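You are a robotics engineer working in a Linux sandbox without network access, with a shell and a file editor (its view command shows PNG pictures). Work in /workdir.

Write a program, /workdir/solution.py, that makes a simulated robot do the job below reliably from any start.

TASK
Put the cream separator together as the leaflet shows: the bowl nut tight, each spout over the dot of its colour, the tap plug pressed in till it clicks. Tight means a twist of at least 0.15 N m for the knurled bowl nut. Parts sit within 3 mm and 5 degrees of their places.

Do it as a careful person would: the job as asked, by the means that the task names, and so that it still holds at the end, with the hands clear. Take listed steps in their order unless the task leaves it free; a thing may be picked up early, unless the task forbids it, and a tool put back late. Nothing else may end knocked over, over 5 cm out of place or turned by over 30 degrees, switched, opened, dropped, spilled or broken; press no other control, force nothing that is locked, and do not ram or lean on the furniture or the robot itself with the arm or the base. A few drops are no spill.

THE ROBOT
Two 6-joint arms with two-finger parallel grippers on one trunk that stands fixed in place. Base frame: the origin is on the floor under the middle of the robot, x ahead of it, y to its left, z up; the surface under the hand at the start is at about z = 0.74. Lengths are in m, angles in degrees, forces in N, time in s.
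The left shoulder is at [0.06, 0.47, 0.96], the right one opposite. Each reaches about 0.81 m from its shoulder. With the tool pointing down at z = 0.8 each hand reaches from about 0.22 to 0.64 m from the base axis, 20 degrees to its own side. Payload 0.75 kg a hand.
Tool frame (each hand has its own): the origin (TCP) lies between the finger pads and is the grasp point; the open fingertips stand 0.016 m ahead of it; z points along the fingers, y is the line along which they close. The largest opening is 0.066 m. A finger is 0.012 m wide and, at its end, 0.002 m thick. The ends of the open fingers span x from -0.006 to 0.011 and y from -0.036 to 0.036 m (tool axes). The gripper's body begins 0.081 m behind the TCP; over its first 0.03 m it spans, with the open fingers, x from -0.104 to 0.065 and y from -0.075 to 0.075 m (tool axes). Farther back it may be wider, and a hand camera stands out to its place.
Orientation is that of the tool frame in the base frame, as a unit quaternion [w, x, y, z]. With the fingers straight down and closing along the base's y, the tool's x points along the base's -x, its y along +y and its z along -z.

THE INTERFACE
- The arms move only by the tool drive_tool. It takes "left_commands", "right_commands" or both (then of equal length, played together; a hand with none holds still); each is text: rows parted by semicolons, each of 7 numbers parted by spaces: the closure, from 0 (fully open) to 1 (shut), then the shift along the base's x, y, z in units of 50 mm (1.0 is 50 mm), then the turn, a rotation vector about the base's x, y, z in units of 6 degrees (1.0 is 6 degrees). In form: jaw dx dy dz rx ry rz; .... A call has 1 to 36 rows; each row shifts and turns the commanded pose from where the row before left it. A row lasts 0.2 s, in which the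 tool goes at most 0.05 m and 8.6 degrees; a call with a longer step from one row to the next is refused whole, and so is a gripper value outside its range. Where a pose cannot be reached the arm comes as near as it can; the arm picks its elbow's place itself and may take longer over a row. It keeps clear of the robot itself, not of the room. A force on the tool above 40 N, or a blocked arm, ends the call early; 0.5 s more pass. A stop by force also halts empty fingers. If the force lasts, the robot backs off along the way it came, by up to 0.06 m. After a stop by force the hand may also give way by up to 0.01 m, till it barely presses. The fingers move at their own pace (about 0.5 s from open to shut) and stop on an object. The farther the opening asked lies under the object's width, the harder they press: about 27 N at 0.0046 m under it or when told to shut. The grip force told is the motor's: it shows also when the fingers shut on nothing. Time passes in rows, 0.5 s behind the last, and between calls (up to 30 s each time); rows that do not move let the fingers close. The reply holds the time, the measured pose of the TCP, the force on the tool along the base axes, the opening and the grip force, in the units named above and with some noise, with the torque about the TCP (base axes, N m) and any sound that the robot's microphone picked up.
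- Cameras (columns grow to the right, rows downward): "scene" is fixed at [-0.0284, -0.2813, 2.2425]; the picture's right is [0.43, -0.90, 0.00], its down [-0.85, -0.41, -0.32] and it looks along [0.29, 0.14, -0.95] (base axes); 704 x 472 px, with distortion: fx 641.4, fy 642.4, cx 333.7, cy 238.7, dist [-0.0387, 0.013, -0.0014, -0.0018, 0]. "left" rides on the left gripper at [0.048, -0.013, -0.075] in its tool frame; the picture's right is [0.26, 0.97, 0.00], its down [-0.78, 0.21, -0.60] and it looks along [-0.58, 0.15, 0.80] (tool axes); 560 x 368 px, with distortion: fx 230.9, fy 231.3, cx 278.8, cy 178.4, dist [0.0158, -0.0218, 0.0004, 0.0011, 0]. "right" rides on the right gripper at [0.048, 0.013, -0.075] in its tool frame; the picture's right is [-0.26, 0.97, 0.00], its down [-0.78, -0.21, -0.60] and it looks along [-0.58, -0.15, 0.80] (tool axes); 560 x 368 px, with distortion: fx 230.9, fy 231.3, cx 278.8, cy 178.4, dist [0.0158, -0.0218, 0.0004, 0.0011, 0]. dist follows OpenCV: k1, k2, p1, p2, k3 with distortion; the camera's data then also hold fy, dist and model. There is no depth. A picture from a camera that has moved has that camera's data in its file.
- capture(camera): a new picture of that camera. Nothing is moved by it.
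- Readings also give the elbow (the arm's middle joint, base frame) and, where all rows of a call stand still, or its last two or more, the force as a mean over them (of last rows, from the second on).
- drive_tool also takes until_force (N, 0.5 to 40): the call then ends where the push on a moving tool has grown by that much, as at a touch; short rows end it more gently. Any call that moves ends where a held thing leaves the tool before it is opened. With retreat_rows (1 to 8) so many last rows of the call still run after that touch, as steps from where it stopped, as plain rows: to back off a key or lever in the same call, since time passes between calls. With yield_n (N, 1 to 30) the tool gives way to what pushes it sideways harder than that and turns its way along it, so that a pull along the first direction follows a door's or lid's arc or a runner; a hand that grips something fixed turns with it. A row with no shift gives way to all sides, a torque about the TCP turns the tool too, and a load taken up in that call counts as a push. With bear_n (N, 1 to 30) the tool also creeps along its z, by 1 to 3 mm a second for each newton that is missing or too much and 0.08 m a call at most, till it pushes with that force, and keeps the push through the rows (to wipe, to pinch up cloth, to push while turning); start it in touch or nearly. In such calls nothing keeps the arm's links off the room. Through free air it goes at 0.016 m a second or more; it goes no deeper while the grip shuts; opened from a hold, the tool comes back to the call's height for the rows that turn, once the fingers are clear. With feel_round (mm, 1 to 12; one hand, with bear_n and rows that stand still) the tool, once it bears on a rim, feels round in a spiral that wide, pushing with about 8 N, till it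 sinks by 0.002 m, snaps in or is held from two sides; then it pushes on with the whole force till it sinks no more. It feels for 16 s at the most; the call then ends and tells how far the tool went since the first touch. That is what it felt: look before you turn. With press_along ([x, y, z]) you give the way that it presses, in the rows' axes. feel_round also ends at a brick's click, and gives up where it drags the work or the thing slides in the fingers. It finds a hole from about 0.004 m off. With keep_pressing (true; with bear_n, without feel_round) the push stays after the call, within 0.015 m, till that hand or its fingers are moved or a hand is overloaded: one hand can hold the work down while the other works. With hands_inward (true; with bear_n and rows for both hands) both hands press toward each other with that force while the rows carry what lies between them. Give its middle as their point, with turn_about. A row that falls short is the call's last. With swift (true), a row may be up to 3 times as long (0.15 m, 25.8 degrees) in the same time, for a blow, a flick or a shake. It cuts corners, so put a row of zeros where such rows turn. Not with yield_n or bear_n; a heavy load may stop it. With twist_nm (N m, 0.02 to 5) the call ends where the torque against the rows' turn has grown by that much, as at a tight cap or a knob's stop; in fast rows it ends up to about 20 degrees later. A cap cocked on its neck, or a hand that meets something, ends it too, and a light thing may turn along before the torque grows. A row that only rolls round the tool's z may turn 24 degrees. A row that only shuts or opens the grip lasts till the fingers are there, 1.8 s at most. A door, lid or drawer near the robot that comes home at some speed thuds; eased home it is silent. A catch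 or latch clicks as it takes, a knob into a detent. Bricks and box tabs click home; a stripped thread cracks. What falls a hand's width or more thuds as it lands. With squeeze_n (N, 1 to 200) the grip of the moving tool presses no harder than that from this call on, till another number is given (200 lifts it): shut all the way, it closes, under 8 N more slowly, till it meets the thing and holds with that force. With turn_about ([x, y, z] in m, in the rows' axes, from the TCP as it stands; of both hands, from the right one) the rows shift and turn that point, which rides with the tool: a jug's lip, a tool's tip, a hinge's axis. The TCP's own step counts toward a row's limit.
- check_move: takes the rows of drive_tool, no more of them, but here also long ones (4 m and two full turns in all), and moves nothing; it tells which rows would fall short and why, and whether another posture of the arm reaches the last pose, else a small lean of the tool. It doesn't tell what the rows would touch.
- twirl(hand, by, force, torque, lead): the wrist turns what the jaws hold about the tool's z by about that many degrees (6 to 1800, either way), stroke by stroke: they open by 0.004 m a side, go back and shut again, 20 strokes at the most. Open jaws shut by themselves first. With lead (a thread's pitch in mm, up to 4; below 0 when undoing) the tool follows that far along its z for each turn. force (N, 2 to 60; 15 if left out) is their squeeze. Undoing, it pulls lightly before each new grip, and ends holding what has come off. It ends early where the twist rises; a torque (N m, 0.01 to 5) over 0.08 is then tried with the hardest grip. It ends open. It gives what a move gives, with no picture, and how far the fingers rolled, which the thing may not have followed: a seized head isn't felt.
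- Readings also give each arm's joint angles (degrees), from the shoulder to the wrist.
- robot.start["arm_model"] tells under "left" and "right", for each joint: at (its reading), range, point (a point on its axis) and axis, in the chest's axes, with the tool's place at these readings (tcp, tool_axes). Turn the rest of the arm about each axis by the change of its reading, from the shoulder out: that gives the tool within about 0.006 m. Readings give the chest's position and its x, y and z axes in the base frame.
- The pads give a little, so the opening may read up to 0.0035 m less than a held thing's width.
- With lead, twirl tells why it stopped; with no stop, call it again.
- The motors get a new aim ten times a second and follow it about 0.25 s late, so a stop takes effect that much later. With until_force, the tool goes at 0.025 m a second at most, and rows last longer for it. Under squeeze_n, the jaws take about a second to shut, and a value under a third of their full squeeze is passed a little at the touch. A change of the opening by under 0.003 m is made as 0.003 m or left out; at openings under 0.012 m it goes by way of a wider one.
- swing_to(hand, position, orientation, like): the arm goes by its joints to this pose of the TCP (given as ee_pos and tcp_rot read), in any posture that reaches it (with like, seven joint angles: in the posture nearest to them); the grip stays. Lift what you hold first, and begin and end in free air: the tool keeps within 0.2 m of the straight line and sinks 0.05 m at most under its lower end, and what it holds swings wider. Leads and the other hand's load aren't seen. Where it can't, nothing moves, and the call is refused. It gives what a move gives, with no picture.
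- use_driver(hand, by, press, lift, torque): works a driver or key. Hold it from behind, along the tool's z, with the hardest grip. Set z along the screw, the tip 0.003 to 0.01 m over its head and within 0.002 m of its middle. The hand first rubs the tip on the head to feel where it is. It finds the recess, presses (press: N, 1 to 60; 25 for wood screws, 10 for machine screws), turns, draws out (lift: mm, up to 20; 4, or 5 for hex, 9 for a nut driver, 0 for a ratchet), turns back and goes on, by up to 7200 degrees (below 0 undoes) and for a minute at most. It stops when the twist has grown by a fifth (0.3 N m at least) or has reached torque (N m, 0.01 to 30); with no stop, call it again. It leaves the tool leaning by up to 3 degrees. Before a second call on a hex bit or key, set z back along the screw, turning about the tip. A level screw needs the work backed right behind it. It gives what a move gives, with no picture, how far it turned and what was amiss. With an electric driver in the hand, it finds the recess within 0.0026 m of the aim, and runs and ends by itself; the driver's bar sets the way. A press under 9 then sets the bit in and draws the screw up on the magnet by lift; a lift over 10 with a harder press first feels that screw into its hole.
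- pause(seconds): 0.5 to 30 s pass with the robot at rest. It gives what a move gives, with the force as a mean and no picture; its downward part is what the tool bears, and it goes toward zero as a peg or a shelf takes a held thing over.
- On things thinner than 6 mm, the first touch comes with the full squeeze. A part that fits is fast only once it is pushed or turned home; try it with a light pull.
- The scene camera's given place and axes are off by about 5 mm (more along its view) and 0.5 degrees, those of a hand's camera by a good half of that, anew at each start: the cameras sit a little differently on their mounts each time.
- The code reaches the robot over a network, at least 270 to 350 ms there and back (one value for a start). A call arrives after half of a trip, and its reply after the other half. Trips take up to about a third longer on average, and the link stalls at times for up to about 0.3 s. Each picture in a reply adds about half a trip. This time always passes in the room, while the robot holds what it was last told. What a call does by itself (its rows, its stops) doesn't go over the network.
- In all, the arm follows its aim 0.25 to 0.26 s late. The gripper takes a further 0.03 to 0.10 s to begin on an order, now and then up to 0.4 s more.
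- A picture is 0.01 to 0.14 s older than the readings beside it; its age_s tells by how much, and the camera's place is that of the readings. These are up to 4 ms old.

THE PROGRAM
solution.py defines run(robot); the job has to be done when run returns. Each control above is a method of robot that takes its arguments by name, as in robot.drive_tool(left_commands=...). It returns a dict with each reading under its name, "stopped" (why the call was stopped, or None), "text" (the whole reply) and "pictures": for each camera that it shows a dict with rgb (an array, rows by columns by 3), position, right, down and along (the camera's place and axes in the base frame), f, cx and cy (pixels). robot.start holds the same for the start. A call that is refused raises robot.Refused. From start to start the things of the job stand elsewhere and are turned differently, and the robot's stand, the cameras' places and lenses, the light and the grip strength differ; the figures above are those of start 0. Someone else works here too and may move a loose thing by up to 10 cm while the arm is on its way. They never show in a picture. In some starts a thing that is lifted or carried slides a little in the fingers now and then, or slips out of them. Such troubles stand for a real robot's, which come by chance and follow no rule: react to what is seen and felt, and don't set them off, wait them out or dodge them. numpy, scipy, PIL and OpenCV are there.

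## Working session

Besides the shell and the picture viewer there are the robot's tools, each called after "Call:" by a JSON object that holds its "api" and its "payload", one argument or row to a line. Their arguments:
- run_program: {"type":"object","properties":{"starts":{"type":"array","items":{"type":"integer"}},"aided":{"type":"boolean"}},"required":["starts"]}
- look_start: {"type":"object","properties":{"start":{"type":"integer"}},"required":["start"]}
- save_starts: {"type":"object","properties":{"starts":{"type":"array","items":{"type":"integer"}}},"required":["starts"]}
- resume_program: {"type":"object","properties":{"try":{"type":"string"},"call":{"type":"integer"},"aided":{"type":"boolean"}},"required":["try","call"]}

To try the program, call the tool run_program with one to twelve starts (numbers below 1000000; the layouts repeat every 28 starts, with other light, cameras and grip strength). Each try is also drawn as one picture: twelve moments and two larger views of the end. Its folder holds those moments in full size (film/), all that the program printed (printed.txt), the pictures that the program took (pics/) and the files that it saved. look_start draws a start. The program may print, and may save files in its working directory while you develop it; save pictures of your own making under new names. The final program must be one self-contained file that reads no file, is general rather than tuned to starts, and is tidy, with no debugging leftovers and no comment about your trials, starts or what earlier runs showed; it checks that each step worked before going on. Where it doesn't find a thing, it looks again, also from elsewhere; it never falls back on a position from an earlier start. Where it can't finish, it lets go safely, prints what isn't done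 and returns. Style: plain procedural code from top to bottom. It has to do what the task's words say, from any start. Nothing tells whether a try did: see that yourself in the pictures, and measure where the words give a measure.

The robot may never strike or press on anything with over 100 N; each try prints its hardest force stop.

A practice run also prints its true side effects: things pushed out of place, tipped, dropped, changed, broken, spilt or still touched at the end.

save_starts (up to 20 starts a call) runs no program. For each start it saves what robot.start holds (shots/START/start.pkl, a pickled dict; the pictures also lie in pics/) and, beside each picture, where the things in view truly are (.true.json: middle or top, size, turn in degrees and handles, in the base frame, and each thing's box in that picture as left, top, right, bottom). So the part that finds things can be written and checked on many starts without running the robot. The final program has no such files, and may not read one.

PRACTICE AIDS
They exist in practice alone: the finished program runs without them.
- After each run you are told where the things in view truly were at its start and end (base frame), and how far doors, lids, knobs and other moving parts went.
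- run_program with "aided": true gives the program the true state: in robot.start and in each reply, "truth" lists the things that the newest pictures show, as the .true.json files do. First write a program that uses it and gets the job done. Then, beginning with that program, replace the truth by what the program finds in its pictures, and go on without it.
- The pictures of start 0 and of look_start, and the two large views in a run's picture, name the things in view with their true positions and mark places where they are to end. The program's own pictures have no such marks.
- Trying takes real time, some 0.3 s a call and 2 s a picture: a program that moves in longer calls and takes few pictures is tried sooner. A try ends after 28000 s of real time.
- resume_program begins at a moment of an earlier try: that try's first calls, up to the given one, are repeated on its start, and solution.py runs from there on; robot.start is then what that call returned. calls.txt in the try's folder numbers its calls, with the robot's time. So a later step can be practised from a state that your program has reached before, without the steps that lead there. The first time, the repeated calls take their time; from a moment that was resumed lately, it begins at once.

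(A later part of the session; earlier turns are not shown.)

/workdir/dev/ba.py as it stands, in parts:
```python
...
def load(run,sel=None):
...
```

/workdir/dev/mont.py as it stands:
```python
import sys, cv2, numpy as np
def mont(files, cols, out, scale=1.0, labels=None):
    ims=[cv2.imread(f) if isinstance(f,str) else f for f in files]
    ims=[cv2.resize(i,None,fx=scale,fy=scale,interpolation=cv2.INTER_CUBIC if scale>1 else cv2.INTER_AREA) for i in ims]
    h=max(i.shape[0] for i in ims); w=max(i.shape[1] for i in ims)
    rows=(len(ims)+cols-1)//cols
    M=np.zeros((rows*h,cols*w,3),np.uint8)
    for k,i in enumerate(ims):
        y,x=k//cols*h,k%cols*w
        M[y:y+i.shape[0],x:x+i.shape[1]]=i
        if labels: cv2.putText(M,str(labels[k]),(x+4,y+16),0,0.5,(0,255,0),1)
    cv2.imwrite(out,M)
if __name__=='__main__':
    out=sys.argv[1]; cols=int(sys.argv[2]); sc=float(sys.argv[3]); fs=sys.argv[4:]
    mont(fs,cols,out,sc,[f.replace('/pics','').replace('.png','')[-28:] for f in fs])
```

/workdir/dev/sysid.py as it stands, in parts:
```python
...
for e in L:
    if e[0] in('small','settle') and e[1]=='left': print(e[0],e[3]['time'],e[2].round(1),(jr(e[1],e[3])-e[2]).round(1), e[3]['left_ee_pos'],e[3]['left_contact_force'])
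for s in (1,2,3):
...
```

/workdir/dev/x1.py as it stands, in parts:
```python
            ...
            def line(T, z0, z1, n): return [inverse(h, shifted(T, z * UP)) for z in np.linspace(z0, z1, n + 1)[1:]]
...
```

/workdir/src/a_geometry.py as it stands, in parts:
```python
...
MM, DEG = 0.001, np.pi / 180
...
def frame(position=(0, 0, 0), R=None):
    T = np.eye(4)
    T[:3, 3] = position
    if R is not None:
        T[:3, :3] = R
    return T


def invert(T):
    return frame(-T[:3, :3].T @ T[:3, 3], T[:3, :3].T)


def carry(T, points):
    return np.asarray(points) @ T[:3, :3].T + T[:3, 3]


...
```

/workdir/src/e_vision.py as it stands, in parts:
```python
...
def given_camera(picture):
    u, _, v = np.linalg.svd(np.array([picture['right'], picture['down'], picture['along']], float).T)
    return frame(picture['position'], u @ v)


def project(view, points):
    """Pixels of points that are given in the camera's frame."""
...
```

```bash
cd /workdir && cat src/f_find.py dev/x2.py dev/dbg.py dev/lib.py dev/build.sh
```

```text
# ---------------------------------------------------------------- finding things

RACK_LEVEL = {'ring': 18 * MM, 'disc': 19 * MM, 'top disc': 19 * MM}
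TINT = {'stand': 'red', 'ring': 'red', 'blue spout': 'blue', 'yellow spout': 'yellow', 'top disc': 'yellow', 'nut': 'yellow',
        'disc': 'metal', 'base': 'metal', 'hood': 'metal', 'chamber': 'metal', 'tank': 'metal', 'float': 'white',
        'plug': 'white', 'holder': 'wood'}
DISCS = ['disc %d' % number for number in range(1, 7)]


def table_grid(pitch, height=0.0):
    x, y = np.meshgrid(np.arange(0.17, 0.78, pitch), np.arange(-0.76, 0.76, pitch), indexing='ij')
    return np.stack([x, y, np.full_like(x, TABLE + height)], -1)


def to_pixels(view, points):
    return project(view, carry(invert(camera_pose(view)), points))


def hues(rgb):
    rgb = rgb.astype(np.float32) + 8
    return np.stack([np.log(rgb[..., 1] / rgb[..., 0]), np.log(rgb[..., 2] / rgb[..., 0]), np.log(rgb.max(-1))], -1)


def learn_table_colour(views):
    """Colours are judged against the table's, which undoes each camera's cast and the light's."""
    for hand, arm in ARMS.items():
        samples = []
        for view in views:
            if view['hand'] == hand:
                at = to_pixels(view, table_grid(0.01)[6:-14, 15:-15].reshape(-1, 3))
                samples.append(pixel_values(view['rgb'], at[pixel_values(view['clear'], at) > 0]))
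        arm['table colour'] = np.median(hues(np.concatenate(samples)), 0)


def tint_map(view, tint):
    if tint not in view:
        green, blue, bright = np.moveaxis(hues(cv2.GaussianBlur(view['rgb'], (0, 0), 0.7)) - ARMS[view['hand']]['table colour'], -1, 0)
        view[tint] = (view['clear'] * {
            'red': (green < -0.45) & (bright > -1.2),
            'blue': (green > 0.4) & (blue > 1.2),
            'yellow': (green > -0.3) & (blue < -0.25) & (bright > -0.5),
            'metal': (green > 0.05) & (blue > 0.2) & (blue < 1.0) & (bright > -0.9),
            'white': (green > 0.12) & (blue > 0.35) & (blue < 1.1) & (bright > -0.15),
            'wood': (np.abs(green) < 0.25) & (blue > -0.35) & (blue < 0.35),
            'black': bright < -0.6}[tint]).astype(np.float32)
    return view[tint]


def tint_share(view, name, T):
    kind = THINGS[name]['kind']
    points = surface_points(kind, T)
    points = points[uncovered(view, name, points)]
    return pixel_values(tint_map(view, TINT[kind]), project(view, points)).mean() if len(points) else 0.0


def track(view, name, least=0.45):
    """Fits a thing in a picture and takes the fit into the filter if it is a good one."""
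    fit = fit_pose(view, name)
    good = fit is not None and fit['shown'] > 0.25 and fit['quality'] > least and fit['surprise'] < 30
    record('fit', name, fit and {k: v for k, v in fit.items()}, good)  #dbg
    if good:
        absorb(view, name, fit)
    return fit if good else None


def track_neighbours(view, limit=0.35, skip=()):
    """Sharpens the arm's calibration on the things round about that are known well."""
    camera = camera_pose(view)[:3, 3]
    distances = {name: np.linalg.norm(pose_of(name, view)[:3, 3] - camera) for name, thing in THINGS.items()
                 if not thing['lost'] and thing['parent'] is None and name not in skip}
    for name in sorted(distances, key=distances.get):
        if distances[name] < limit:
            track(view, name, 0.55)


def upright_candidates(view, kind, level):
    """Places on the table where a thing of this kind may stand, with their scores, best first."""
    room, tint = invert(camera_pose(view)), tint_map(view, TINT[kind])
    outline = SHAPES[kind][0]['outline']
    middle = outline[:, 1].max() / 2
    tiles = table_grid(0.05, level).reshape(-1, 3)
    near = cv2.blur(tint, (41, 41))
    inside = carry(room, tiles + middle * UP)
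    tiles = tiles[(pixel_values(near, project(view, inside)) > 0.01) & (np.linalg.norm(inside, axis=1) < 0.5) & (inside[:, 2] > 0.05)]
    offsets = np.stack(np.meshgrid(*[np.arange(-25, 26, 1.0) * MM] * 2, [0]), -1).reshape(-1, 3)
    found = []
    for tile in tiles:
        T = room @ frame(tile)
        points, tangents = visible_edges(view, kind, T, max(3.0, outline[:, 0].max() / (7 * MM)), 1)
        at, normals = edge_pixels(view, T, points, tangents)
        skin = project(view, surface_points(kind, T))
        centres = project(view, carry(T, offsets + middle * UP))
        shifts = np.rint(centres - centres[len(centres) // 2]).astype(int)
        reach = min(np.abs(shifts).max(), 50)
        share = sum_over_shifts([tint] * len(skin), skin, reach) / len(skin)
        if share.max() > 0.25:
            scores = cv2.dilate(match_scores(view, at, normals, reach), np.ones((2, 2))) * np.minimum(share / 0.4, 1)
            scores = pixel_values(scores, shifts + reach)
            found.append((scores.max(), frame(tile + offsets[scores.argmax()])))
    return sorted(found, key=lambda candidate: -candidate[0])


def lying_plug(centre, yaw):
    """The plug's pose as it lies on its collar and head, with the head toward the yaw."""
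    R = about_z(yaw) @ about_y(86 * DEG)
    return frame(np.r_[centre[:2], TABLE + 9.5 * MM] - 41 * MM * R[:, 2], R)


def plug_candidates(view):
    """Places and turns at which a white stick with a black end lies on the table."""
    grid = table_grid(2 * MM, 9 * MM)
    inside = carry(invert(camera_pose(view)), grid)
    at = np.where(np.linalg.norm(inside, axis=-1, keepdims=True) < 0.5, project(view, inside), -9).astype(np.float32)
    white, black = (cv2.remap(tint_map(view, tint), at[..., 0], at[..., 1], cv2.INTER_LINEAR) for tint in ('white', 'black'))
    x, y = np.mgrid[-24:25, -24:25] * 2.0
    found = []
    for yaw in np.arange(0, 360, 10) * DEG:
        along, across = x * np.cos(yaw) + y * np.sin(yaw), np.abs(y * np.cos(yaw) - x * np.sin(yaw))
        length = (along > -39) & (along < 20)
        shaft, beside, head = length & (across < 3), length & (across > 9) & (across < 14), (np.abs(along - 33) < 6) & (across < 8)
        scores = cv2.filter2D(white, -1, shaft / shaft.sum() - beside / beside.sum() - head / head.sum())
        scores *= 0.5 + 0.5 * cv2.filter2D(black, -1, head / head.sum())
        found.append((0.4 * scores.max(), lying_plug(grid.reshape(-1, 3)[scores.argmax()], yaw)))
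    return sorted(found, key=lambda candidate: -candidate[0])


def pipe_yaw(views, name, T):
    """The way a spout's pipe points, from where its colour shows round the cup, and how surely."""
    yaws = np.arange(0, 360, 2) * DEG
    axis = carry(SHAPES[name][1]['place'], np.outer(np.arange(62, 114, 4) * MM, UP))
    points = np.concatenate([carry(T @ frame(R=about_z(yaw)), axis) for yaw in yaws])
    coloured, seen = np.zeros(len(yaws)), np.zeros(len(yaws))
    for view in views:
        room = invert(camera_pose(view))
        inside = carry(room, points)
        cup = invert(room @ T)
        free = uncovered(view, name, inside) & ~hidden(carry(cup, inside), cup[:3, 3], SHAPES[name][0]['outline'] * [1.06, 1.06])
        coloured += (pixel_values(tint_map(view, TINT[name]), project(view, inside)) * free).reshape(len(yaws), -1).sum(1)
        seen += free.reshape(len(yaws), -1).sum(1)
    shares = coloured / (seen + 4)
    shares = sum(np.roll(shares, k) for k in (-1, 0, 1)) / 3
    return yaws[shares.argmax()], shares.max()


def footprint(name):
    """Where a thing's middle is, and how far round that nothing else can stand."""
    kind = THINGS[name]['kind']
    if kind == 'plug':
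        return carry(pose_of(name), 41 * MM * UP), 8 * MM
    return pose_of(name)[:3, 3], SHAPES[kind][0]['outline'][:, 0].max()


def crowded(name):
    centre, radius = footprint(name)
    others = [footprint(other) for other, thing in THINGS.items() if other != name and not thing['lost'] and thing['parent'] is None]
    return any(np.linalg.norm((centre - middle)[:2]) < 0.8 * (radius + size) for middle, size in others)


def loose_spread(kind, sideways):
    if kind == 'plug':
        return spread_of(sideways, 0.7, 1.5, 8)
    return spread_of(sideways, 0.5 if kind in RACK_LEVEL else 0.2, 0.3, {'stand': 2, 'blue spout': 3, 'yellow spout': 3}.get(kind, 0))


def find(views, name, level=None):
    """Searches the pictures for a thing that is not known yet or no longer where it was."""
    kind = 'disc' if name in DISCS else name
    level = RACK_LEVEL.get(kind, 0.0) if level is None else level
    candidates = []
    for view in views:
        if (kind, level) not in view:
            view[kind, level] = plug_candidates(view) if kind == 'plug' else upright_candidates(view, kind, level)
        candidates += [(score, T, view) for score, T in view[kind, level] if score > 0.07]
    tried = []
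    for score, T, view in sorted(candidates, key=lambda candidate: -candidate[0]):
        believe(name, T, loose_spread(kind, 30), kind=kind)
        if crowded(name):
            continue
        if kind.endswith('spout'):
            T = T @ frame(R=about_z(pipe_yaw([view], name, T)[0]))
            believe(name, T, loose_spread(kind, 30), kind=kind)
        let_wander(view['hand'], view['q'])
        fit = fit_pose(view, name, limit=5)
        merit = 0 if fit is None else fit['quality'] * min(fit['shown'] / 0.7, 1) * min(tint_share(view, name, fit['T']) / 0.35, 1)
        tried.append((merit, T, view, fit))
        if len(tried) == 6:
            break
    merit, T, view, fit = max(tried, key=lambda trial: trial[0], default=(0, frame(), None, None))
    record('find', name, [(round(t[0], 2), t[1][:2, 3].round(3)) for t in tried])  #dbg
    believe(name, T, loose_spread(kind, 30), kind=kind)
    if merit < 0.5:
        THINGS[name]['lost'] = True
        return False
    absorb(view, name, fit)
    for other in views:
        if other is not view and np.linalg.norm(camera_pose(other)[:3, 3] - T[:3, 3]) < 0.48:
            let_wander(other['hand'], other['q'])
            track(other, name, 0.5)
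    return True


def run(robot):
    start_up(robot)
    for h in SIDE: calibrate_mount(make_view(h, robot.start['pictures'][h]))
    def go(h, T):
        q = readings_for(h, T); arm = ARMS[h]; n = int(np.abs(q - arm['q']).max() / (6 * DEG)) + 1
        follow(h, list(np.linspace(arm['q'], q, n + 1)[1:]))
    go('left', frame([0.3, 0.42, 1.02], leaning(0, 0)))
    for h in ('right', 'left'):
        for x, y, t in ((0.27, 0.13, -5), (0.39, 0.13, 0), (0.47, 0.15, 10), (0.5, 0.42, 0), (0.38, 0.42, 0), (0.27, 0.42, -5))[::1 if h == 'right' else -1]:
            go(h, frame([x, y * SIDE[h], 1.0], leaning(0, t * DEG))); photograph(h)
    LOG.append(('scene', robot.capture(camera='scene')['pictures']['scene']))
    save_log()
import pickle, time, copy
np.set_printoptions(precision=4, suppress=True, linewidth=200)
LOG = []
def record(*entry): LOG.append(entry)
def snapshot(): return copy.deepcopy((ARMS, THINGS, {k: (v.astype(np.float32) if k == 'P' else v) for k, v in STATE.items() if k not in ('robot', 'reply')}))
def record_picture(hand, picture): LOG.append(('picture', hand, picture, snapshot()))
def save_log(): pickle.dump(LOG, open('log.pkl', 'wb'))
import sys, glob, json, types
sys.path.insert(0, '/workdir/dev')
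from mont import mont
for _f in sorted(glob.glob('/workdir/src/*.py')):
    exec(compile(open(_f).read(), _f, 'exec'))
    if 'a_geo' in _f: exec(open('/workdir/dev/dbg.py').read())
def restore(snap):
    a, t, s = copy.deepcopy(snap); ARMS.clear(); ARMS.update(a); THINGS.clear(); THINGS.update(t); STATE.update(s); STATE['P'] = STATE['P'].astype(float)
def draw(view, fits, scale=2, gamma=0.7, text=None):
    im = cv2.resize((255 * (view['rgb'][..., ::-1] / 255.) ** gamma).astype(np.uint8), None, fx=scale, fy=scale, interpolation=cv2.INTER_CUBIC)
    for f in fits:
        if f:
            for u, g in zip(*f['drawn']): cv2.circle(im, tuple(int(x) for x in np.rint((u + .5) * scale - .5)), 1, (0, 255, 0) if g > 0.4 else (255, 0, 255), -1)
    im = cv2.rotate(im, cv2.ROTATE_180)
    if text: cv2.putText(im, text, (6, 24), 0, 0.7, (0, 255, 255), 2)
    return im
KIND = {'bowl base': 'base', 'sealing ring': 'ring', 'cone disc': 'disc', 'brass top disc': 'top disc', 'bowl hood': 'hood', 'skim milk spout': 'blue spout', 'cream spout': 'yellow spout', 'float chamber': 'chamber', 'milk float': 'float', 'milk tank': 'tank', 'knurled bowl nut': 'nut', 'tap plug': 'plug', 'tap stand': 'holder'}
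def load_log(run): return pickle.load(open(glob.glob(f'/workdir/runs/{run}')[0] + '/log.pkl', 'rb'))
def survey_views(L, n=12):
    P = [e for e in L if e[0] == 'picture'][:n]; restore(P[0][3]); V = []
    for e in P:
        for h in SIDE: ARMS[h]['q'] = e[3][0][h]['q']; ARMS[h]['width'] = e[3][0][h]['width']
        V.append(make_view(e[1], e[2]))
    return V
def overlay(view, names=None, scale=2, text=None, gamma=0.7):
    fits = []
    for name in names or THINGS:
        if THINGS[name]['lost']: continue
        T = predict(view, name)[0]
        if T[2, 3] < -0.1 or np.linalg.norm(T[:3, 3]) > 0.6: continue
        p, t = visible_edges(view, THINGS[name]['kind'], T); p = p[uncovered(view, name, carry(T, p))]
        fits.append({'drawn': (project(view, carry(T, p)), np.ones(len(p)))})
    return draw(view, fits, scale, gamma, text)
#!/bin/bash
# dev build: modules + debugging helpers + the given main
cd /workdir; (cat src/a_geometry.py dev/dbg.py; for f in src/[b-y]_*.py; do cat $f; done; cat ${1:-src/z_run.py}) > solution.py; python -m py_compile solution.py
```

View /workdir/start0/pics/000_scene.png

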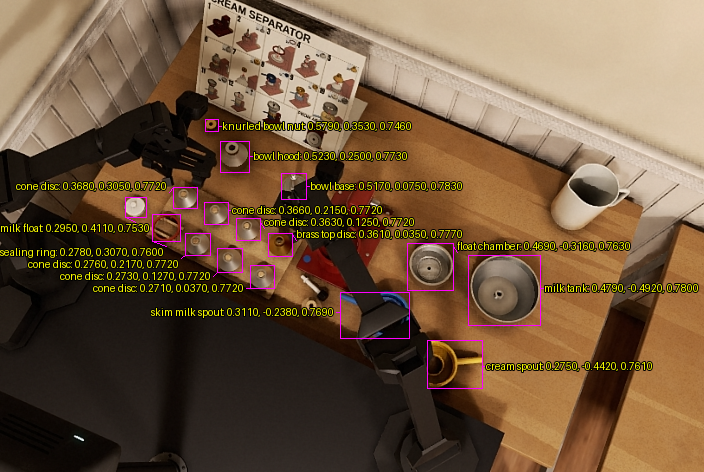

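```bash
cd /workdir && ls runs/005_start0/pics | head -80 | tr '\n' ' '; ls tmp; cat dev/lay2.py; cat dev/mont.py; cat shots/0/pics/000_scene.true.json | head -c 2500
```

```text
000_left.json 000_left.png 000_right.json 000_right.png 000_scene.json 000_scene.png 006_left.json 006_left.png 008_left.json 008_left.png 011_left.json 011_left.png 014_left.json 014_left.png 017_left.json 017_left.png 020_left.json 020_left.png 023_left.json 023_left.png 026_left.json 026_left.png 029_left.json 029_left.png 031_left.json 031_left.png 035_left.json 035_left.png 038_left.json 038_left.png 042_left.json 042_left.png 044_left.json 044_left.png 047_left.json 047_left.png 049_left.json 049_left.png 052_left.json 052_left.png 054_left.json 054_left.png 058_left.json 058_left.png 063_right.json 063_right.png 065_right.json 065_right.png 068_right.json 068_right.png 070_right.json 070_right.png 073_right.json 073_right.png 075_right.json 075_right.png 079_right.json 079_right.png 081_right.json 081_right.png 084_right.json 084_right.png 087_right.json 087_right.png 090_right.json 090_right.png 092_right.json 092_right.png 096_right.json 096_right.png 098_right.json 098_right.png 101_right.json 101_right.png 104_right.json 104_right.png 107_right.json 107_right.png 109_right.json 109_right.png V.pkl
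V2.pkl
fing.pkl
m.png
m2.png
replay5.pkl
import sys; sys.path.insert(0,'dev')
from vis import *
out={}
for s in range(30):
    d=pickle.load(open(f'shots/{s}/start.pkl','rb'))
    line=f'{s:2d}'
    for h in ['left','right']:
        c=Cam(d['pictures'][h]); th=json.load(open(f'shots/{s}/pics/000_{h}.true.json'))['things']
        cc,x,e,n=box_pose(c,th)
        tcp=np.array(d[h+'_ee_pos']); dt=x[:3]+(Rot.from_rotvec(x[3:]).as_matrix()-np.eye(3))@(tcp-c.p)
        line+=f' {h[0]} dtcp{(dt*1000).round(0)} rot{np.degrees(x[3:]).round(1)} e{e:.1f} n{n}'
    hsv=cv2.cvtColor(cc.rgb,cv2.COLOR_RGB2HSV)
    red=(((hsv[...,0]<7)|(hsv[...,0]>170))&(hsv[...,1]>140)&(hsv[...,2]>25)).astype(np.uint8)
    dots=[]
    for m in [(hsv[...,0]>95)&(hsv[...,0]<135)&(hsv[...,1]>70)&(hsv[...,2]>30),(hsv[...,0]>14)&(hsv[...,0]<32)&(hsv[...,1]>150)&(hsv[...,2]>60)]:
        n,lab,st,ce=cv2.connectedComponentsWithStats(m.astype(np.uint8)); best=None
        for i in range(1,n):
            if 40<st[i,4]<500:
                k=(lab==i).astype(np.uint8); ring=cv2.dilate(k,np.ones((9,9)))-cv2.dilate(k,np.ones((5,5)))
                f=red[ring>0].mean()
                if f>0.6 and (best is None or f*st[i,4]>best[0]): best=(f*st[i,4],ce[i])
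        dots.append(cc.hit(best[1],0.748)[:2] if best else None)
    print(line,*[None if q is None else q.round(3) for q in dots], '' if any(q is None for q in dots) else np.linalg.norm(dots[0]-dots[1]).round(3))
import sys, cv2, numpy as np
def mont(files, cols, out, scale=1.0, labels=None):
    ims=[cv2.imread(f) if isinstance(f,str) else f for f in files]
    ims=[cv2.resize(i,None,fx=scale,fy=scale,interpolation=cv2.INTER_CUBIC if scale>1 else cv2.INTER_AREA) for i in ims]
    h=max(i.shape[0] for i in ims); w=max(i.shape[1] for i in ims)
    rows=(len(ims)+cols-1)//cols
    M=np.zeros((rows*h,cols*w,3),np.uint8)
    for k,i in enumerate(ims):
        y,x=k//cols*h,k%cols*w
        M[y:y+i.shape[0],x:x+i.shape[1]]=i
        if labels: cv2.putText(M,str(labels[k]),(x+4,y+16),0,0.5,(0,255,0),1)
    cv2.imwrite(out,M)
if __name__=='__main__':
    out=sys.argv[1]; cols=int(sys.argv[2]); sc=float(sys.argv[3]); fs=sys.argv[4:]
    mont(fs,cols,out,sc,[f.replace('/pics','').replace('.png','')[-28:] for f in fs])
{"time_s": 0.0, "things": [{"name": "bowl base", "centre": [0.517, 0.075, 0.783], "size": [0.07, 0.07, 0.087], "yaw": -105.0, "tilt": 0, "foot_top_z": [0.74, 0.827], "box": [281, 173, 306, 199]}, {"name": "sealing ring", "centre": [0.278, 0.307, 0.76], "size": [0.07, 0.07, 0.005], "yaw": -91.0, "tilt": 0, "foot_top_z": [0.758, 0.763], "box": [152, 214, 180, 241]}, {"name": "cone disc", "centre": [0.276, 0.217, 0.772], "size": [0.06, 0.06, 0.024], "yaw": -91.0, "tilt": 0, "foot_top_z": [0.759, 0.784], "box": [185, 233, 210, 255]}, {"name": "cone disc", "centre": [0.273, 0.127, 0.772], "size": [0.06, 0.06, 0.024], "yaw": -91.0, "tilt": 0, "foot_top_z": [0.759, 0.784], "box": [217, 248, 242, 272]}, {"name": "cone disc", "centre": [0.271, 0.037, 0.772], "size": [0.06,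 0.06, 0.024], "yaw": -91.0, "tilt": 0, "foot_top_z": [0.759, 0.784], "box": [250, 265, 274, 288]}, {"name": "cone disc", "centre": [0.368, 0.305, 0.772], "size": [0.06, 0.06, 0.024], "yaw": -91.0, "tilt": 0, "foot_top_z": [0.759, 0.784], "box": [173, 187, 197, 208]}, {"name": "cone disc", "centre": [0.366, 0.215, 0.772], "size": [0.06, 0.06, 0.024], "yaw": -91.0, "tilt": 0, "foot_top_z": [0.759, 0.784], "box": [204, 202, 228, 224]}, {"name": "cone disc", "centre": [0.363, 0.125, 0.772], "size": [0.06, 0.06, 0.024], "yaw": -91.0, "tilt": 0, "foot_top_z": [0.759, 0.784], "box": [236, 218, 260, 240]}, {"name": "brass top disc", "centre": [0.361, 0.035, 0.777], "size": [0.06, 0.06, 0.034], "yaw": -91.0, "tilt": 0, "foot_top_z": [0.759, 0.794], "box": [268, 233, 292, 256]}, {"name": "bowl hood", "centre": [0.523, 0.25, 0.773], "size": [0.07, 0.07, 0.066], "yaw": -43.0, "tilt": 0, "foot_top_z": [0.74, 0.806], "box": [220, 141, 249, 172]}, {"name": "skim milk spout", "centre": [0.311, -0.238, 0.769], "size": [0.168, 0.104, 0.058], "yaw": 91.0, "tilt": 0, "foot_top_z": [0.74, 0.798], "box": [340, 292, 409, 338]}, {"name": "cream spout", "centre": [0.275, -0.442, 0.761], "size": [0.168, 0.104, 0.042], "yaw": -58.0, "tilt": 0, "foot_top_z": [0.74, 0.782], "box": [427, 340, 482, 388]}, {"name": "float chamber", "centre": [0.469, -0.316, 0.763], "size": [0.104, 0.104, 0.046], "yaw": -115.0, "tilt": 0, "foot_top_z": [0.74, 0.786], "box": [407, 243, 453, 290]}, {"name": "milk float", "centre": [0.295, 0.411, 0.753], "size": [0.05, 0.05, 0.026], "yaw": 21.0, "tilt": 0, "foot_top_z": [0.74, 0.766], "box": [125, 197, 146, 217]}, {"name": "milk tank", "centre": [0.479, -0.492, 0.78], "size": [0.16, 0.16, 0.08], "y
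```

```bash
cd /workdir && cat > tmp/v1.py <<'E'
import sys; sys.path.insert(0,'dev')
from mont import *
import glob
fs=sorted(glob.glob('runs/005_start0/pics/*_right.png'))[-4:]
ims=[cv2.rotate((255*(cv2.imread(f)/255.)**0.55).astype(np.uint8),cv2.ROTATE_180) for f in fs]
mont(ims,2,'tmp/m.png',1.4,[f[-14:] for f in fs])
E
python tmp/v1.py; ls runs/005_start0 runs/005_start0/film; cat dev/e2.py
```

```text
runs/005_start0:
calls.txt
film
film.png
log.pkl
pics
printed.txt
solution.py

runs/005_start0/film:
00_0s.png
01_13s.png
02_27s.png
03_43s.png
04_53s.png
05_66s.png
06_80s.png
07_91s.png
08_105s.png
09_125s.png
10_143s.png
11_147s.png
def feasible(q):
    return q is not None and -100 < q[1] < 66 and 25 < q[2] < 160 and abs(q[3]) < 170 and q[4] < 120 and q[4] > 8 and abs(q[5]) < 172
def view(h, name, c, tilt, d, daz=0, roll=0, zmin=0.83):
    c = np.array(c); s = shoulder(h)
    az = np.degrees(np.arctan2(c[1] - s[1], c[0] - s[0])) + daz
    R = tool(az, tilt, roll); p = c - d * R[:, 2]
    q = ik(h, p, R)
    if not feasible(q) or p[2] < zmin:
        print('skip', name, tilt, d, q, p); return
    cur = G['cmd'][h][0]
    if np.linalg.norm(cur - p) > 0.12:
        up = max(cur[2], p[2], 0.93)
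        rows = rows_to(h, [cur[0], cur[1], up]) + rows_to(h, [p[0], p[1], up], R)
        for i in range(0, len(rows), 36): G['robot'].drive_tool(**{h + '_commands': txt(rows[i:i + 36])})
    move(h, p, R, hold=2); show(h, name)
    r = snap(h, (name, tilt, d, daz, roll, {k: v for k, v in G['last'].items() if k not in ('pictures', 'truth', 'text')}))
def run(robot):
    init(robot)
    T = {t['name']: t['centre'] for t in robot.start['truth']['things']} if isinstance(robot.start['truth'], dict) else {t['name']: t['centre'] for t in robot.start['truth']}
    move('right', [0.35, -0.35, 1.05], tool(20, 0))
    move('left', [0.35, 0.25, 1.05], tool(-30, 0))
    for name, c in [('disc', [0.363, 0.125, 0.772]), ('brass', T['brass top disc']), ('base', T['bowl base']), ('hood', T['bowl hood']), ('nut', T['knurled bowl nut']), ('ring', T['sealing ring']), ('float', T['milk float'])]:
        for tilt, d in [(0, 0.16), (-15, 0.09), (10, 0.09), (40, 0.11)]:
            view('left', name, c, tilt, d)
    view('left', 'stand', [0.42, -0.1, 0.83], 50, 0.12)
    view('left', 'stand', [0.42, -0.1, 0.83], 30, 0.15)
    move('left', [0.35, 0.25, 1.0], tool(-30, 0))
    for name, c in [('stand', [0.42, -0.1, 0.83]), ('tap', [0.30, -0.08, 0.75]), ('skim', [0.311, -0.27, 0.78]), ('cream', [0.26, -0.415, 0.77]), ('chamber', T['float chamber']), ('tank', [0.479, -0.492, 0.80])]:
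        for tilt, d in [(0, 0.18), (-20, 0.12), (10, 0.10), (40, 0.14)]:
            view('right', name, c, tilt, d)
    # the grippers seen by each other
    move('right', [0.35, -0.15, 1.0], tool(45, 0))
    move('right', [0.35, -0.08, 0.98], tool(90, 53))
    for az in (0, -45, -90):
        move('left', [0.35, 0.18, 0.92], tool(az, 0), hold=2); snap('right', ('grip', az, G['last']))
    move('left', [0.35, 0.18, 0.92], tool(-90, 0), jaw=1, hold=4); snap('right', ('grip', az, G['last'])); snap('left', ('closed',))
    snap('scene')
    save()
```

View /workdir/tmp/m.png

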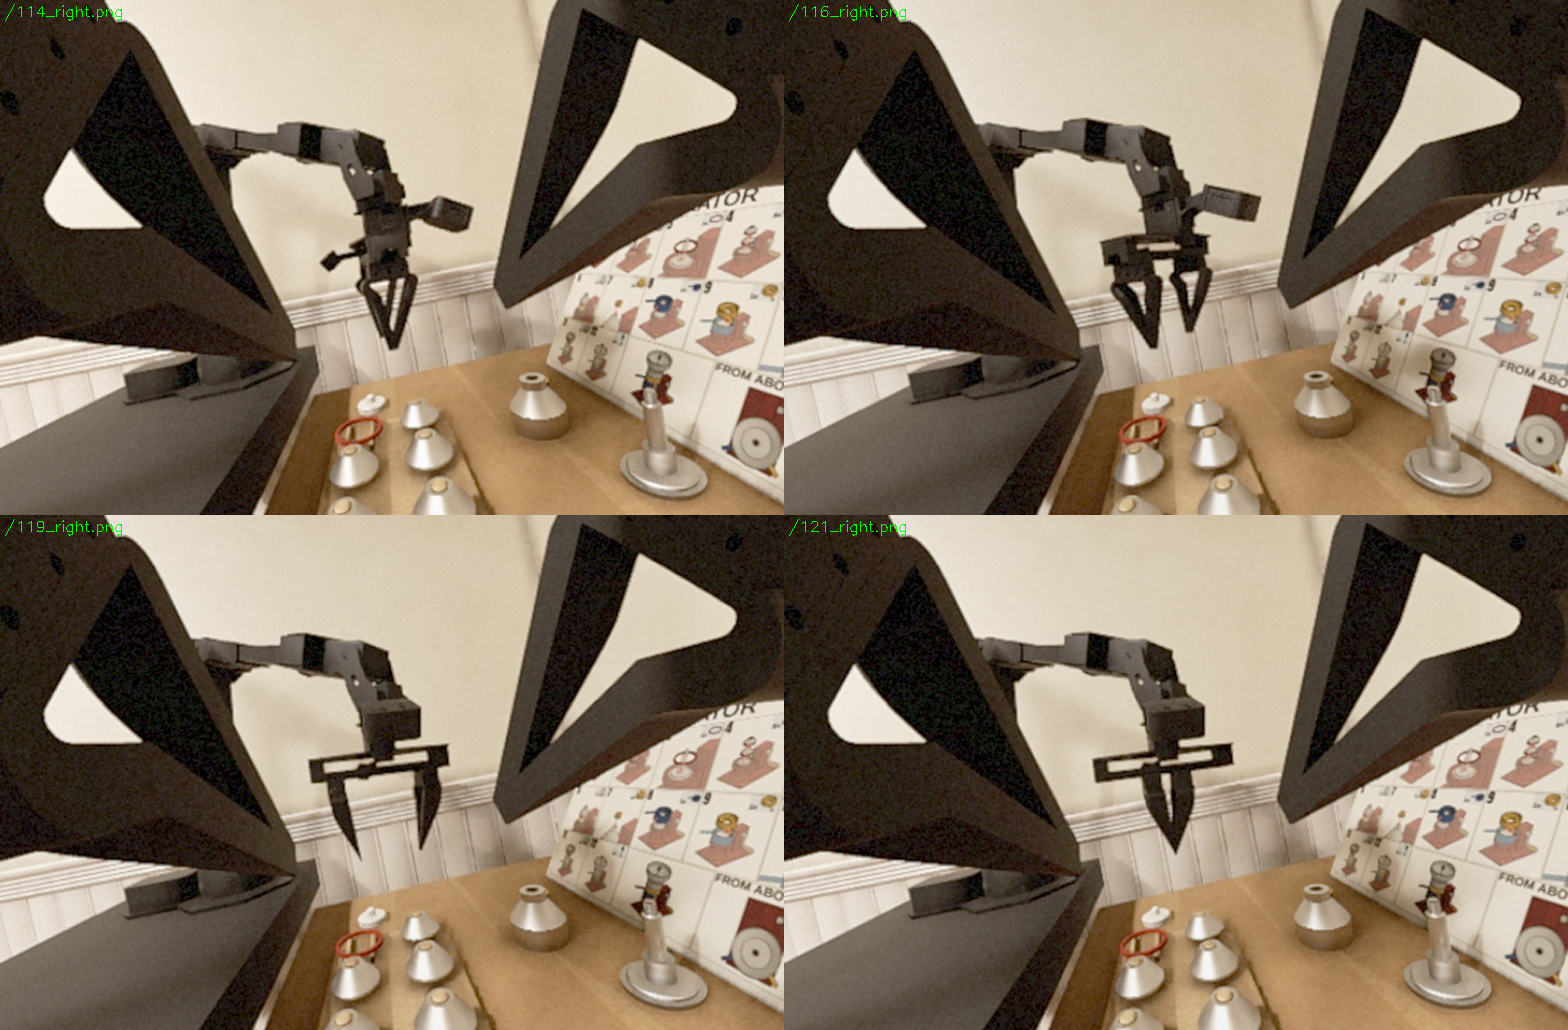

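```bash
cd /workdir && cat > tmp/v2.py <<'E'
import json,glob,numpy as np
KIND = {'bowl base': 'base', 'sealing ring': 'ring', 'cone disc': 'disc', 'brass top disc': 'top', 'bowl hood': 'hood', 'skim milk spout': 'blue', 'cream spout': 'yel', 'float chamber': 'cham', 'milk float': 'float', 'milk tank': 'tank', 'knurled bowl nut': 'nut', 'tap plug': 'plug', 'tap stand': 'holder'}
names=['base','ring','top','hood','nut','float','blue','yel','cham','tank','plug']
print('   '+''.join(f'{n:>10s}' for n in names))
allk=set()
for s in range(28):
    T={}
    for f in glob.glob(f'shots/{s}/pics/*.true.json'):
        for t in json.load(open(f))['things']:
            allk.add(t['name']); T.setdefault(KIND.get(t['name'],t['name']),t)
    print(f'{s:2d} '+''.join((f" {T[n]['centre'][0]*100:3.0f},{T[n]['centre'][1]*100:4.0f} " if n in T else '     -    ') for n in names))
print(allk)
E
python tmp/v2.py
```

```text
         base      ring       top      hood       nut     float      blue       yel      cham      tank      plug
 0   52,   8   28,  31   36,   4   52,  25   58,  35   30,  41   31, -24   28, -44   47, -32   48, -49      -    
 1   53,   5   26,  30   37,   4   48,  25   58,  31   56,  40   40, -24   25, -45   60, -24   59, -45      -    
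 2   60,  12   29,  35   41,   9   55,  43   58,  22   41,  47   35, -21   29, -39   69, -19   56, -50      -    
 3   50,   4   30,  32   38,   5   52,  17   47,  37   52,  27   33, -27   27, -48   58, -30   51, -48      -    
 4   56,  35   29,  33   37,   6   53,   9   56,  17   54,  25   33, -27   32, -46   51, -32   52, -55      -    
 5   52,  24   30,  29   41,   3   55,   5   53,  35   61,  15   44, -29   36, -50   62, -37   56, -62      -    
 6   50,   9   28,  36   37,   9   56,  24   49,  22   45,  51   36, -21   28, -41   62, -20   53, -43      -    
 7   48,   9   25,  41   33,  14   51,  22   43,  36   49,  32   28, -22   27, -43   48, -25   50, -47      -    
 8   58,  -0   31,  29   44,   4   58,  14   61,  37   60,  30   38, -32   34, -52   62, -34   56, -61      -    
 9   56,   8   34,  42   34,  13   54,  19   57,  32   56,  42   36, -22   29, -36   66, -26   52, -50      -    
10   54,   7   28,  36   35,   8   48,  22   56,  17   50,  34   34, -26   31, -45   57, -30   54, -53      -    
11   48,   6   26,  35   32,   7   52,  45      -      49,  22   34, -28   28, -48   61, -26   53, -49   32, -11 
12   50,   5   24,  32   35,   5   47,  17   48,  27   57,  23   33, -27   27, -46   65, -22   49, -49      -    
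13   51,  10   27,  35   38,   9   56,  23   48,  37   55,  33   37, -22   34, -43   64, -20   55, -41      -    
14   57,  14   24,  40   38,  16   58,  29   34,  51   56,  42   33, -17   30, -37   62, -17   50, -43      -    
15   48,   5   23,  32   34,   6   50,  16   45,  25   45,  32   28, -27   24, -45   52, -29   44, -48      -    
16   56,   9   29,  38   39,  11   51,  38   62,  24   51,  24   38, -22   42, -42   57, -25   62, -52      -    
17   57,  -2   32,  28   39,   1   57,  10   49,  31   53,  40   35, -32   36, -50   55, -34   57, -59      -    
18   49,  26   30,  52   40,  25   49,  38   60,  22   44,  62   30, -10   33, -32   56,  -9   54, -28      -    
19   50,  10   27,  36   35,   9   48,  28   31,  48   52,  37   32, -20   28, -39   55, -26   49, -47      -    
20      -      33,  45   40,  18   53,  30   61,  45   55,  40   38, -17   41, -38   62, -21   59, -43      -    
21   57,  10   34,  41   43,  14   56,  20   56,  28   58,  42   31, -23   26, -44   60, -22   50, -50      -    
22   49,   8   26,  31   37,   5   56,  20   48,  32   38,  44   35, -26   27, -47   59, -31   51, -52      -    
23   60,   6   36,  34   44,   6   55,  18   57,  28   59,  40   43, -27   42, -45   68, -27   62, -49      -    
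24   51,  -1   26,  27   34,   0   44,  10   46,  23   53,  19   28, -32   29, -53   58, -28   50, -57      -    
25   49,   4   26,  33   39,   8   50,  15   48,  25   50,  36   28, -27   28, -46   61, -21   47, -48      -    
26   59,  10   31,  37   40,  10   61,  24   53,  23   54,  36   38, -19   38, -44   55, -26   57, -46      -    
27   47,   3   23,  26   33,  -1   45,  16   50,  26   44,  36   36, -29   26, -50   55, -34   53, -54      -    
{'bowl hood', 'skim milk spout', 'tap plug', 'milk tank', 'float chamber', 'cone disc', 'knurled bowl nut', 'brass top disc', 'tap stand', 'bowl base', 'sealing ring', 'cream spout', 'milk float'}
```

```bash
cd /workdir && cat > tmp/v3.py <<'E'
exec(open('dev/lib.py').read())
L=pickle.load(open('runs/005_start0/log.pkl','rb'))
print(type(L), len(L))
for e in L[-7:]:
    print(type(e), [type(x) for x in e] if not isinstance(e,dict) else e.keys())
E
python tmp/v3.py; cat dev/base.py | sed -n 1,60p | grep -n -A8 "def snap"
```

```text
<class 'list'> 43
<class 'tuple'> [<class 'tuple'>, <class 'str'>, <class 'dict'>]
<class 'tuple'> [<class 'tuple'>, <class 'str'>, <class 'dict'>]
<class 'tuple'> [<class 'tuple'>, <class 'str'>, <class 'dict'>]
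<class 'tuple'> [<class 'tuple'>, <class 'str'>, <class 'dict'>]
<class 'tuple'> [<class 'tuple'>, <class 'str'>, <class 'dict'>]
<class 'tuple'> [<class 'tuple'>, <class 'str'>, <class 'dict'>]
<class 'tuple'> [<class 'str'>, <class 'str'>, <class 'dict'>]
35:def snap(cam, tag=''):
36-    r = G['robot'].capture(camera=cam)
37-    G['log'].append((tag, cam, r))
38-    return r
39-def save():
40-    pickle.dump(G['log'], open('log.pkl', 'wb'))
```

```bash
cd /workdir && cat > tmp/v3.py <<'E'
exec(open('dev/lib.py').read())
from scipy.spatial.transform import Rotation as Rot
from scipy.optimize import least_squares
L=pickle.load(open('runs/005_start0/log.pkl','rb'))
G=[e for e in L if e[0][0]=='grip']
ims=[]
for e in G:
    p=e[2]['pictures']['right'] if 'pictures' in e[2] else e[2]
    im=cv2.rotate((255*(p['rgb'][...,::-1]/255.)**0.5).astype(np.uint8),cv2.ROTATE_180)
    c=cv2.resize(im[110:270,210:360],None,fx=5,fy=5,interpolation=cv2.INTER_CUBIC)
    for k in range(0,750,50):
        cv2.line(c,(k,0),(k,8),(0,255,0)); cv2.putText(c,str(k),(k,20),0,0.35,(0,255,0))
    for k in range(0,800,50):
        cv2.line(c,(0,k),(8,k),(0,255,0)); cv2.putText(c,str(k),(10,k+4),0,0.35,(0,255,0))
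    ims.append(c)
    r=e[0][2]; print(r['left_ee_pos'],r['left_tcp_rot'],p['position'],p['along'])
mont(ims[:3],3,'tmp/m.png',0.85)
E
python tmp/v3.py
```

```text
Traceback (most recent call last):
  File "/workdir/tmp/v3.py", line 5, in <module>
    G=[e for e in L if e[0][0]=='grip']
                       ~~~~^^^
IndexError: string index out of range
```

View /workdir/tmp/m.png

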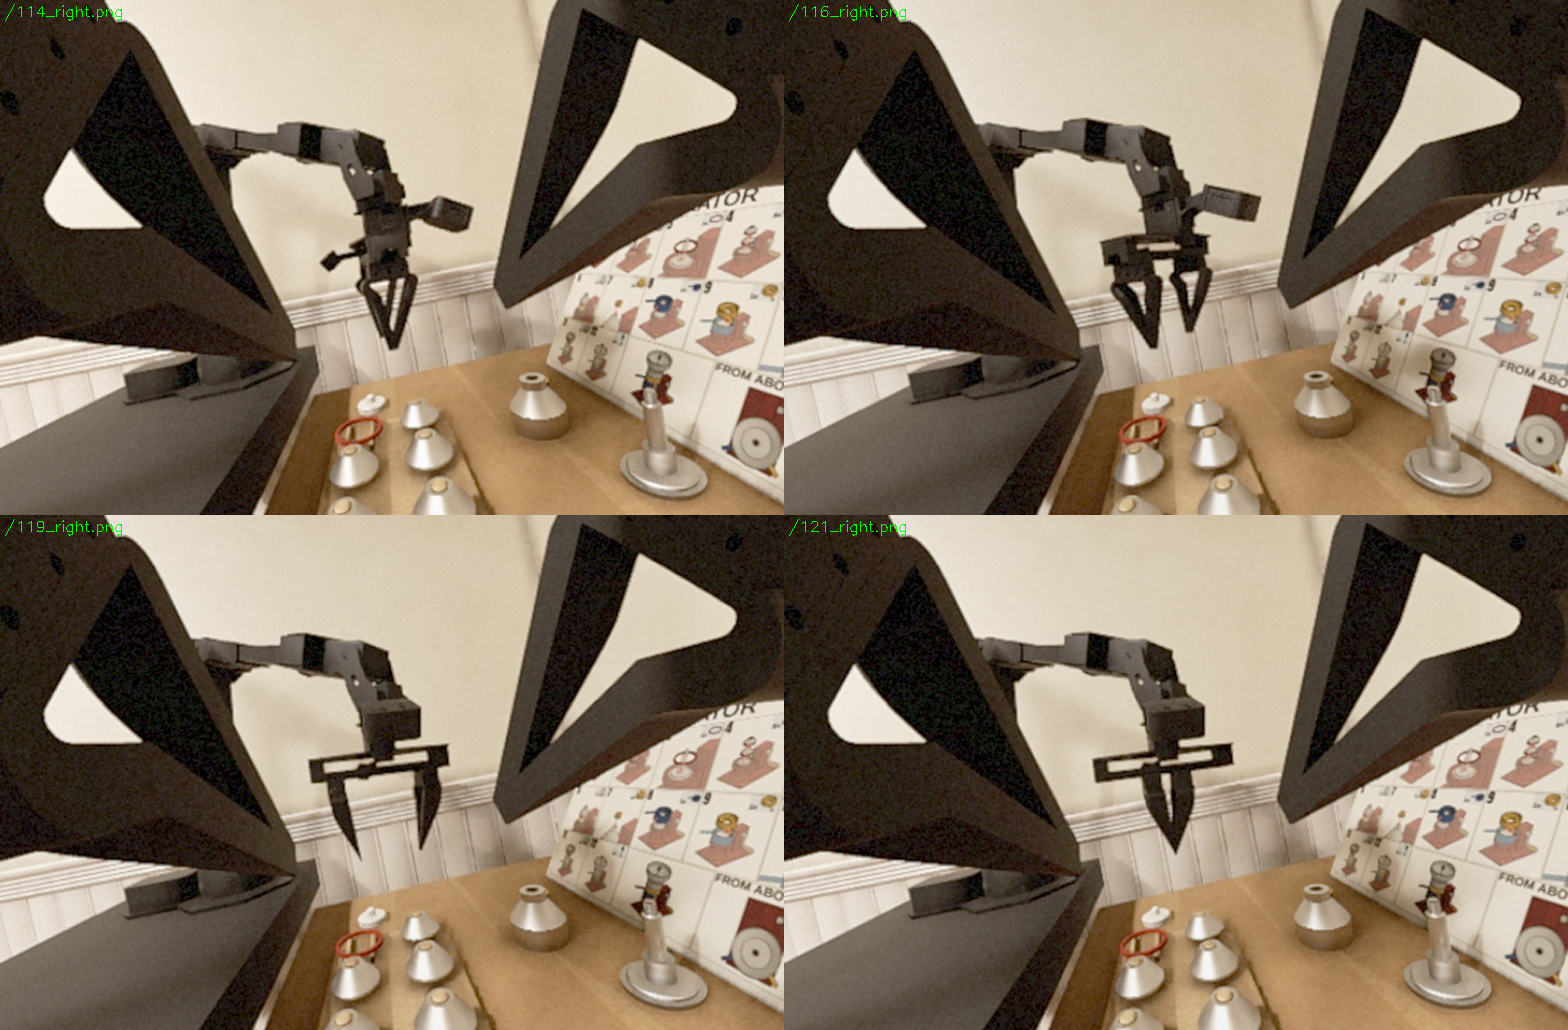

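```bash
cd /workdir && cat > tmp/v3.py <<'E'
exec(open('dev/lib.py').read())
from scipy.spatial.transform import Rotation as Rot
L=pickle.load(open('runs/005_start0/log.pkl','rb'))
G=[e for e in L if e[0] and e[0][0]=='grip']
ims=[]
BOX=[((-20,22),(-75,75),(-97,-78)),((-22,22),(-25,25),(-200,-97)),((42,64),(-25,-1),(-97,-72)),((-104,-55),(-45,45),(-150,-110))]
tips=[(224-20,350),(217,350),None]
for e in G[:3]:
    p=e[2]['pictures']['right'] if 'pictures' in e[2] else e[2]
    r=e[0][2]; qq=r['left_tcp_rot']; T=frame(r['left_ee_pos'],Rot.from_quat([*qq[1:],qq[0]]).as_matrix())
    view={'dist':p['dist'],'focal':np.array([p['f'],p['fy']]),'centre':np.array([p['cx'],p['cy']])}
    C=invert(given_camera(p))@T
    im=cv2.rotate((255*(p['rgb'][...,::-1]/255.)**0.5).astype(np.uint8),cv2.ROTATE_180)
    x0,y0,s=215,110,4
    c=cv2.resize(im[y0:y0+150,x0:x0+135],None,fx=s,fy=s,interpolation=cv2.INTER_CUBIC)
    px=lambda P:((np.array([559,367])-project(view,carry(C,np.array(P)*MM))-[x0,y0]+.5)*s+D)
    D=np.zeros(2); print(px([[3.7,33,16],[3.7,-33,16]]), C[:3,3])
    D=np.array([float(a) for a in sys.argv[1:3]])
    for b in BOX:
        V=px([[x,y,z] for x in b[0] for y in b[1] for z in b[2]]).astype(int)
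        for i in range(8):
            for k in (1,2,4):
                if not i&k: cv2.line(c,tuple(V[i].tolist()),tuple(V[i|k].tolist()),(0,255,0),1)
    for u in px([[3.7,33,16],[3.7,-33,16]]).astype(int): cv2.circle(c,tuple(u.tolist()),3,(0,0,255),-1)
    ims.append(c)
mont(ims[:3],3,'tmp/m.png',1)
E
python tmp/v3.py 0 0
```

```text
[[197.5783 541.9359]
 [210.0084 585.0064]] [ 0.0226 -0.0769  0.3529]
[[256.701  525.2502]
 [145.2474 584.3233]] [ 0.0225 -0.0738  0.3506]
[[295.7297 530.9911]
 [127.4662 571.2218]] [ 0.0219 -0.0741  0.351 ]
```

View /workdir/tmp/m.png

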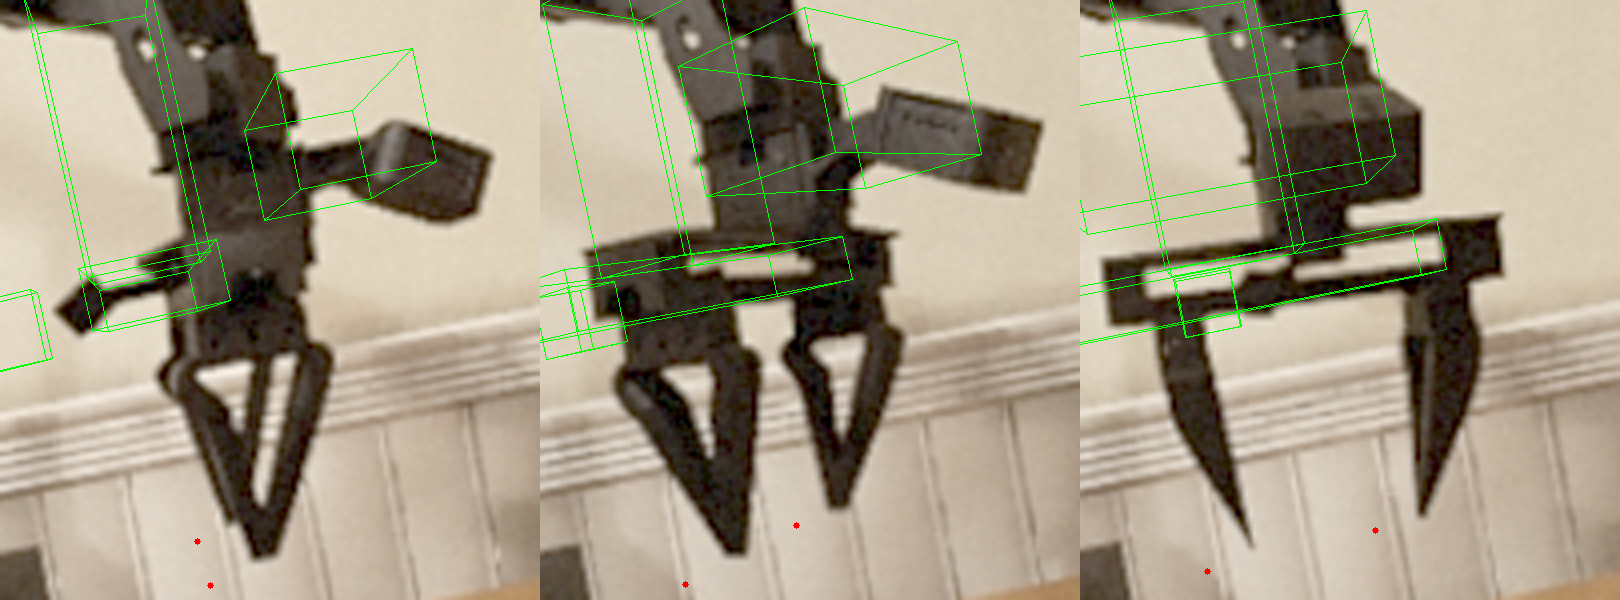

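```bash
cd /workdir && cat > tmp/v4.py <<'E'
exec(open('dev/lib.py').read())
from scipy.optimize import least_squares
L=pickle.load(open('runs/005_start0/log.pkl','rb'))
pic=lambda e:(e[2]['pictures'][e[1]] if 'pictures' in e[2] else e[2])
g=pic([e for e in L if e[0] and e[0][0]=='grip'][0]); s=pic(L[-1])
def px(p,X): return project({'dist':p['dist'],'focal':np.array([p['f'],p['fy']]),'centre':np.array([p['cx'],p['cy']])},carry(invert(given_camera(p)),np.array(X)))
r=least_squares(lambda X:np.r_[px(g,X)-(np.array([559,367])-np.array([316,348])/1.4),px(s,X*[1,-1,1])-[505,429]],[0.18,0.6,0.8]); print(r.x,r.fun)
ims=[cv2.rotate((255*(pic(e)['rgb'][...,::-1]/255.)**0.55).astype(np.uint8),cv2.ROTATE_180) for e in L if e[0] and e[0][0]=='stand']
sc=(255*(s['rgb'][...,::-1]/255.)**0.55).astype(np.uint8)
ims=ims[:5]+[cv2.resize(sc[170:170+123,260:260+187],(560,368),interpolation=cv2.INTER_CUBIC)]
mont(ims,3,'tmp/m.png',1)
E
python tmp/v4.py
```

```text
[0.195  0.5916 0.8286] [ 9.6452 -4.5067  4.7062 -6.031 ]
```

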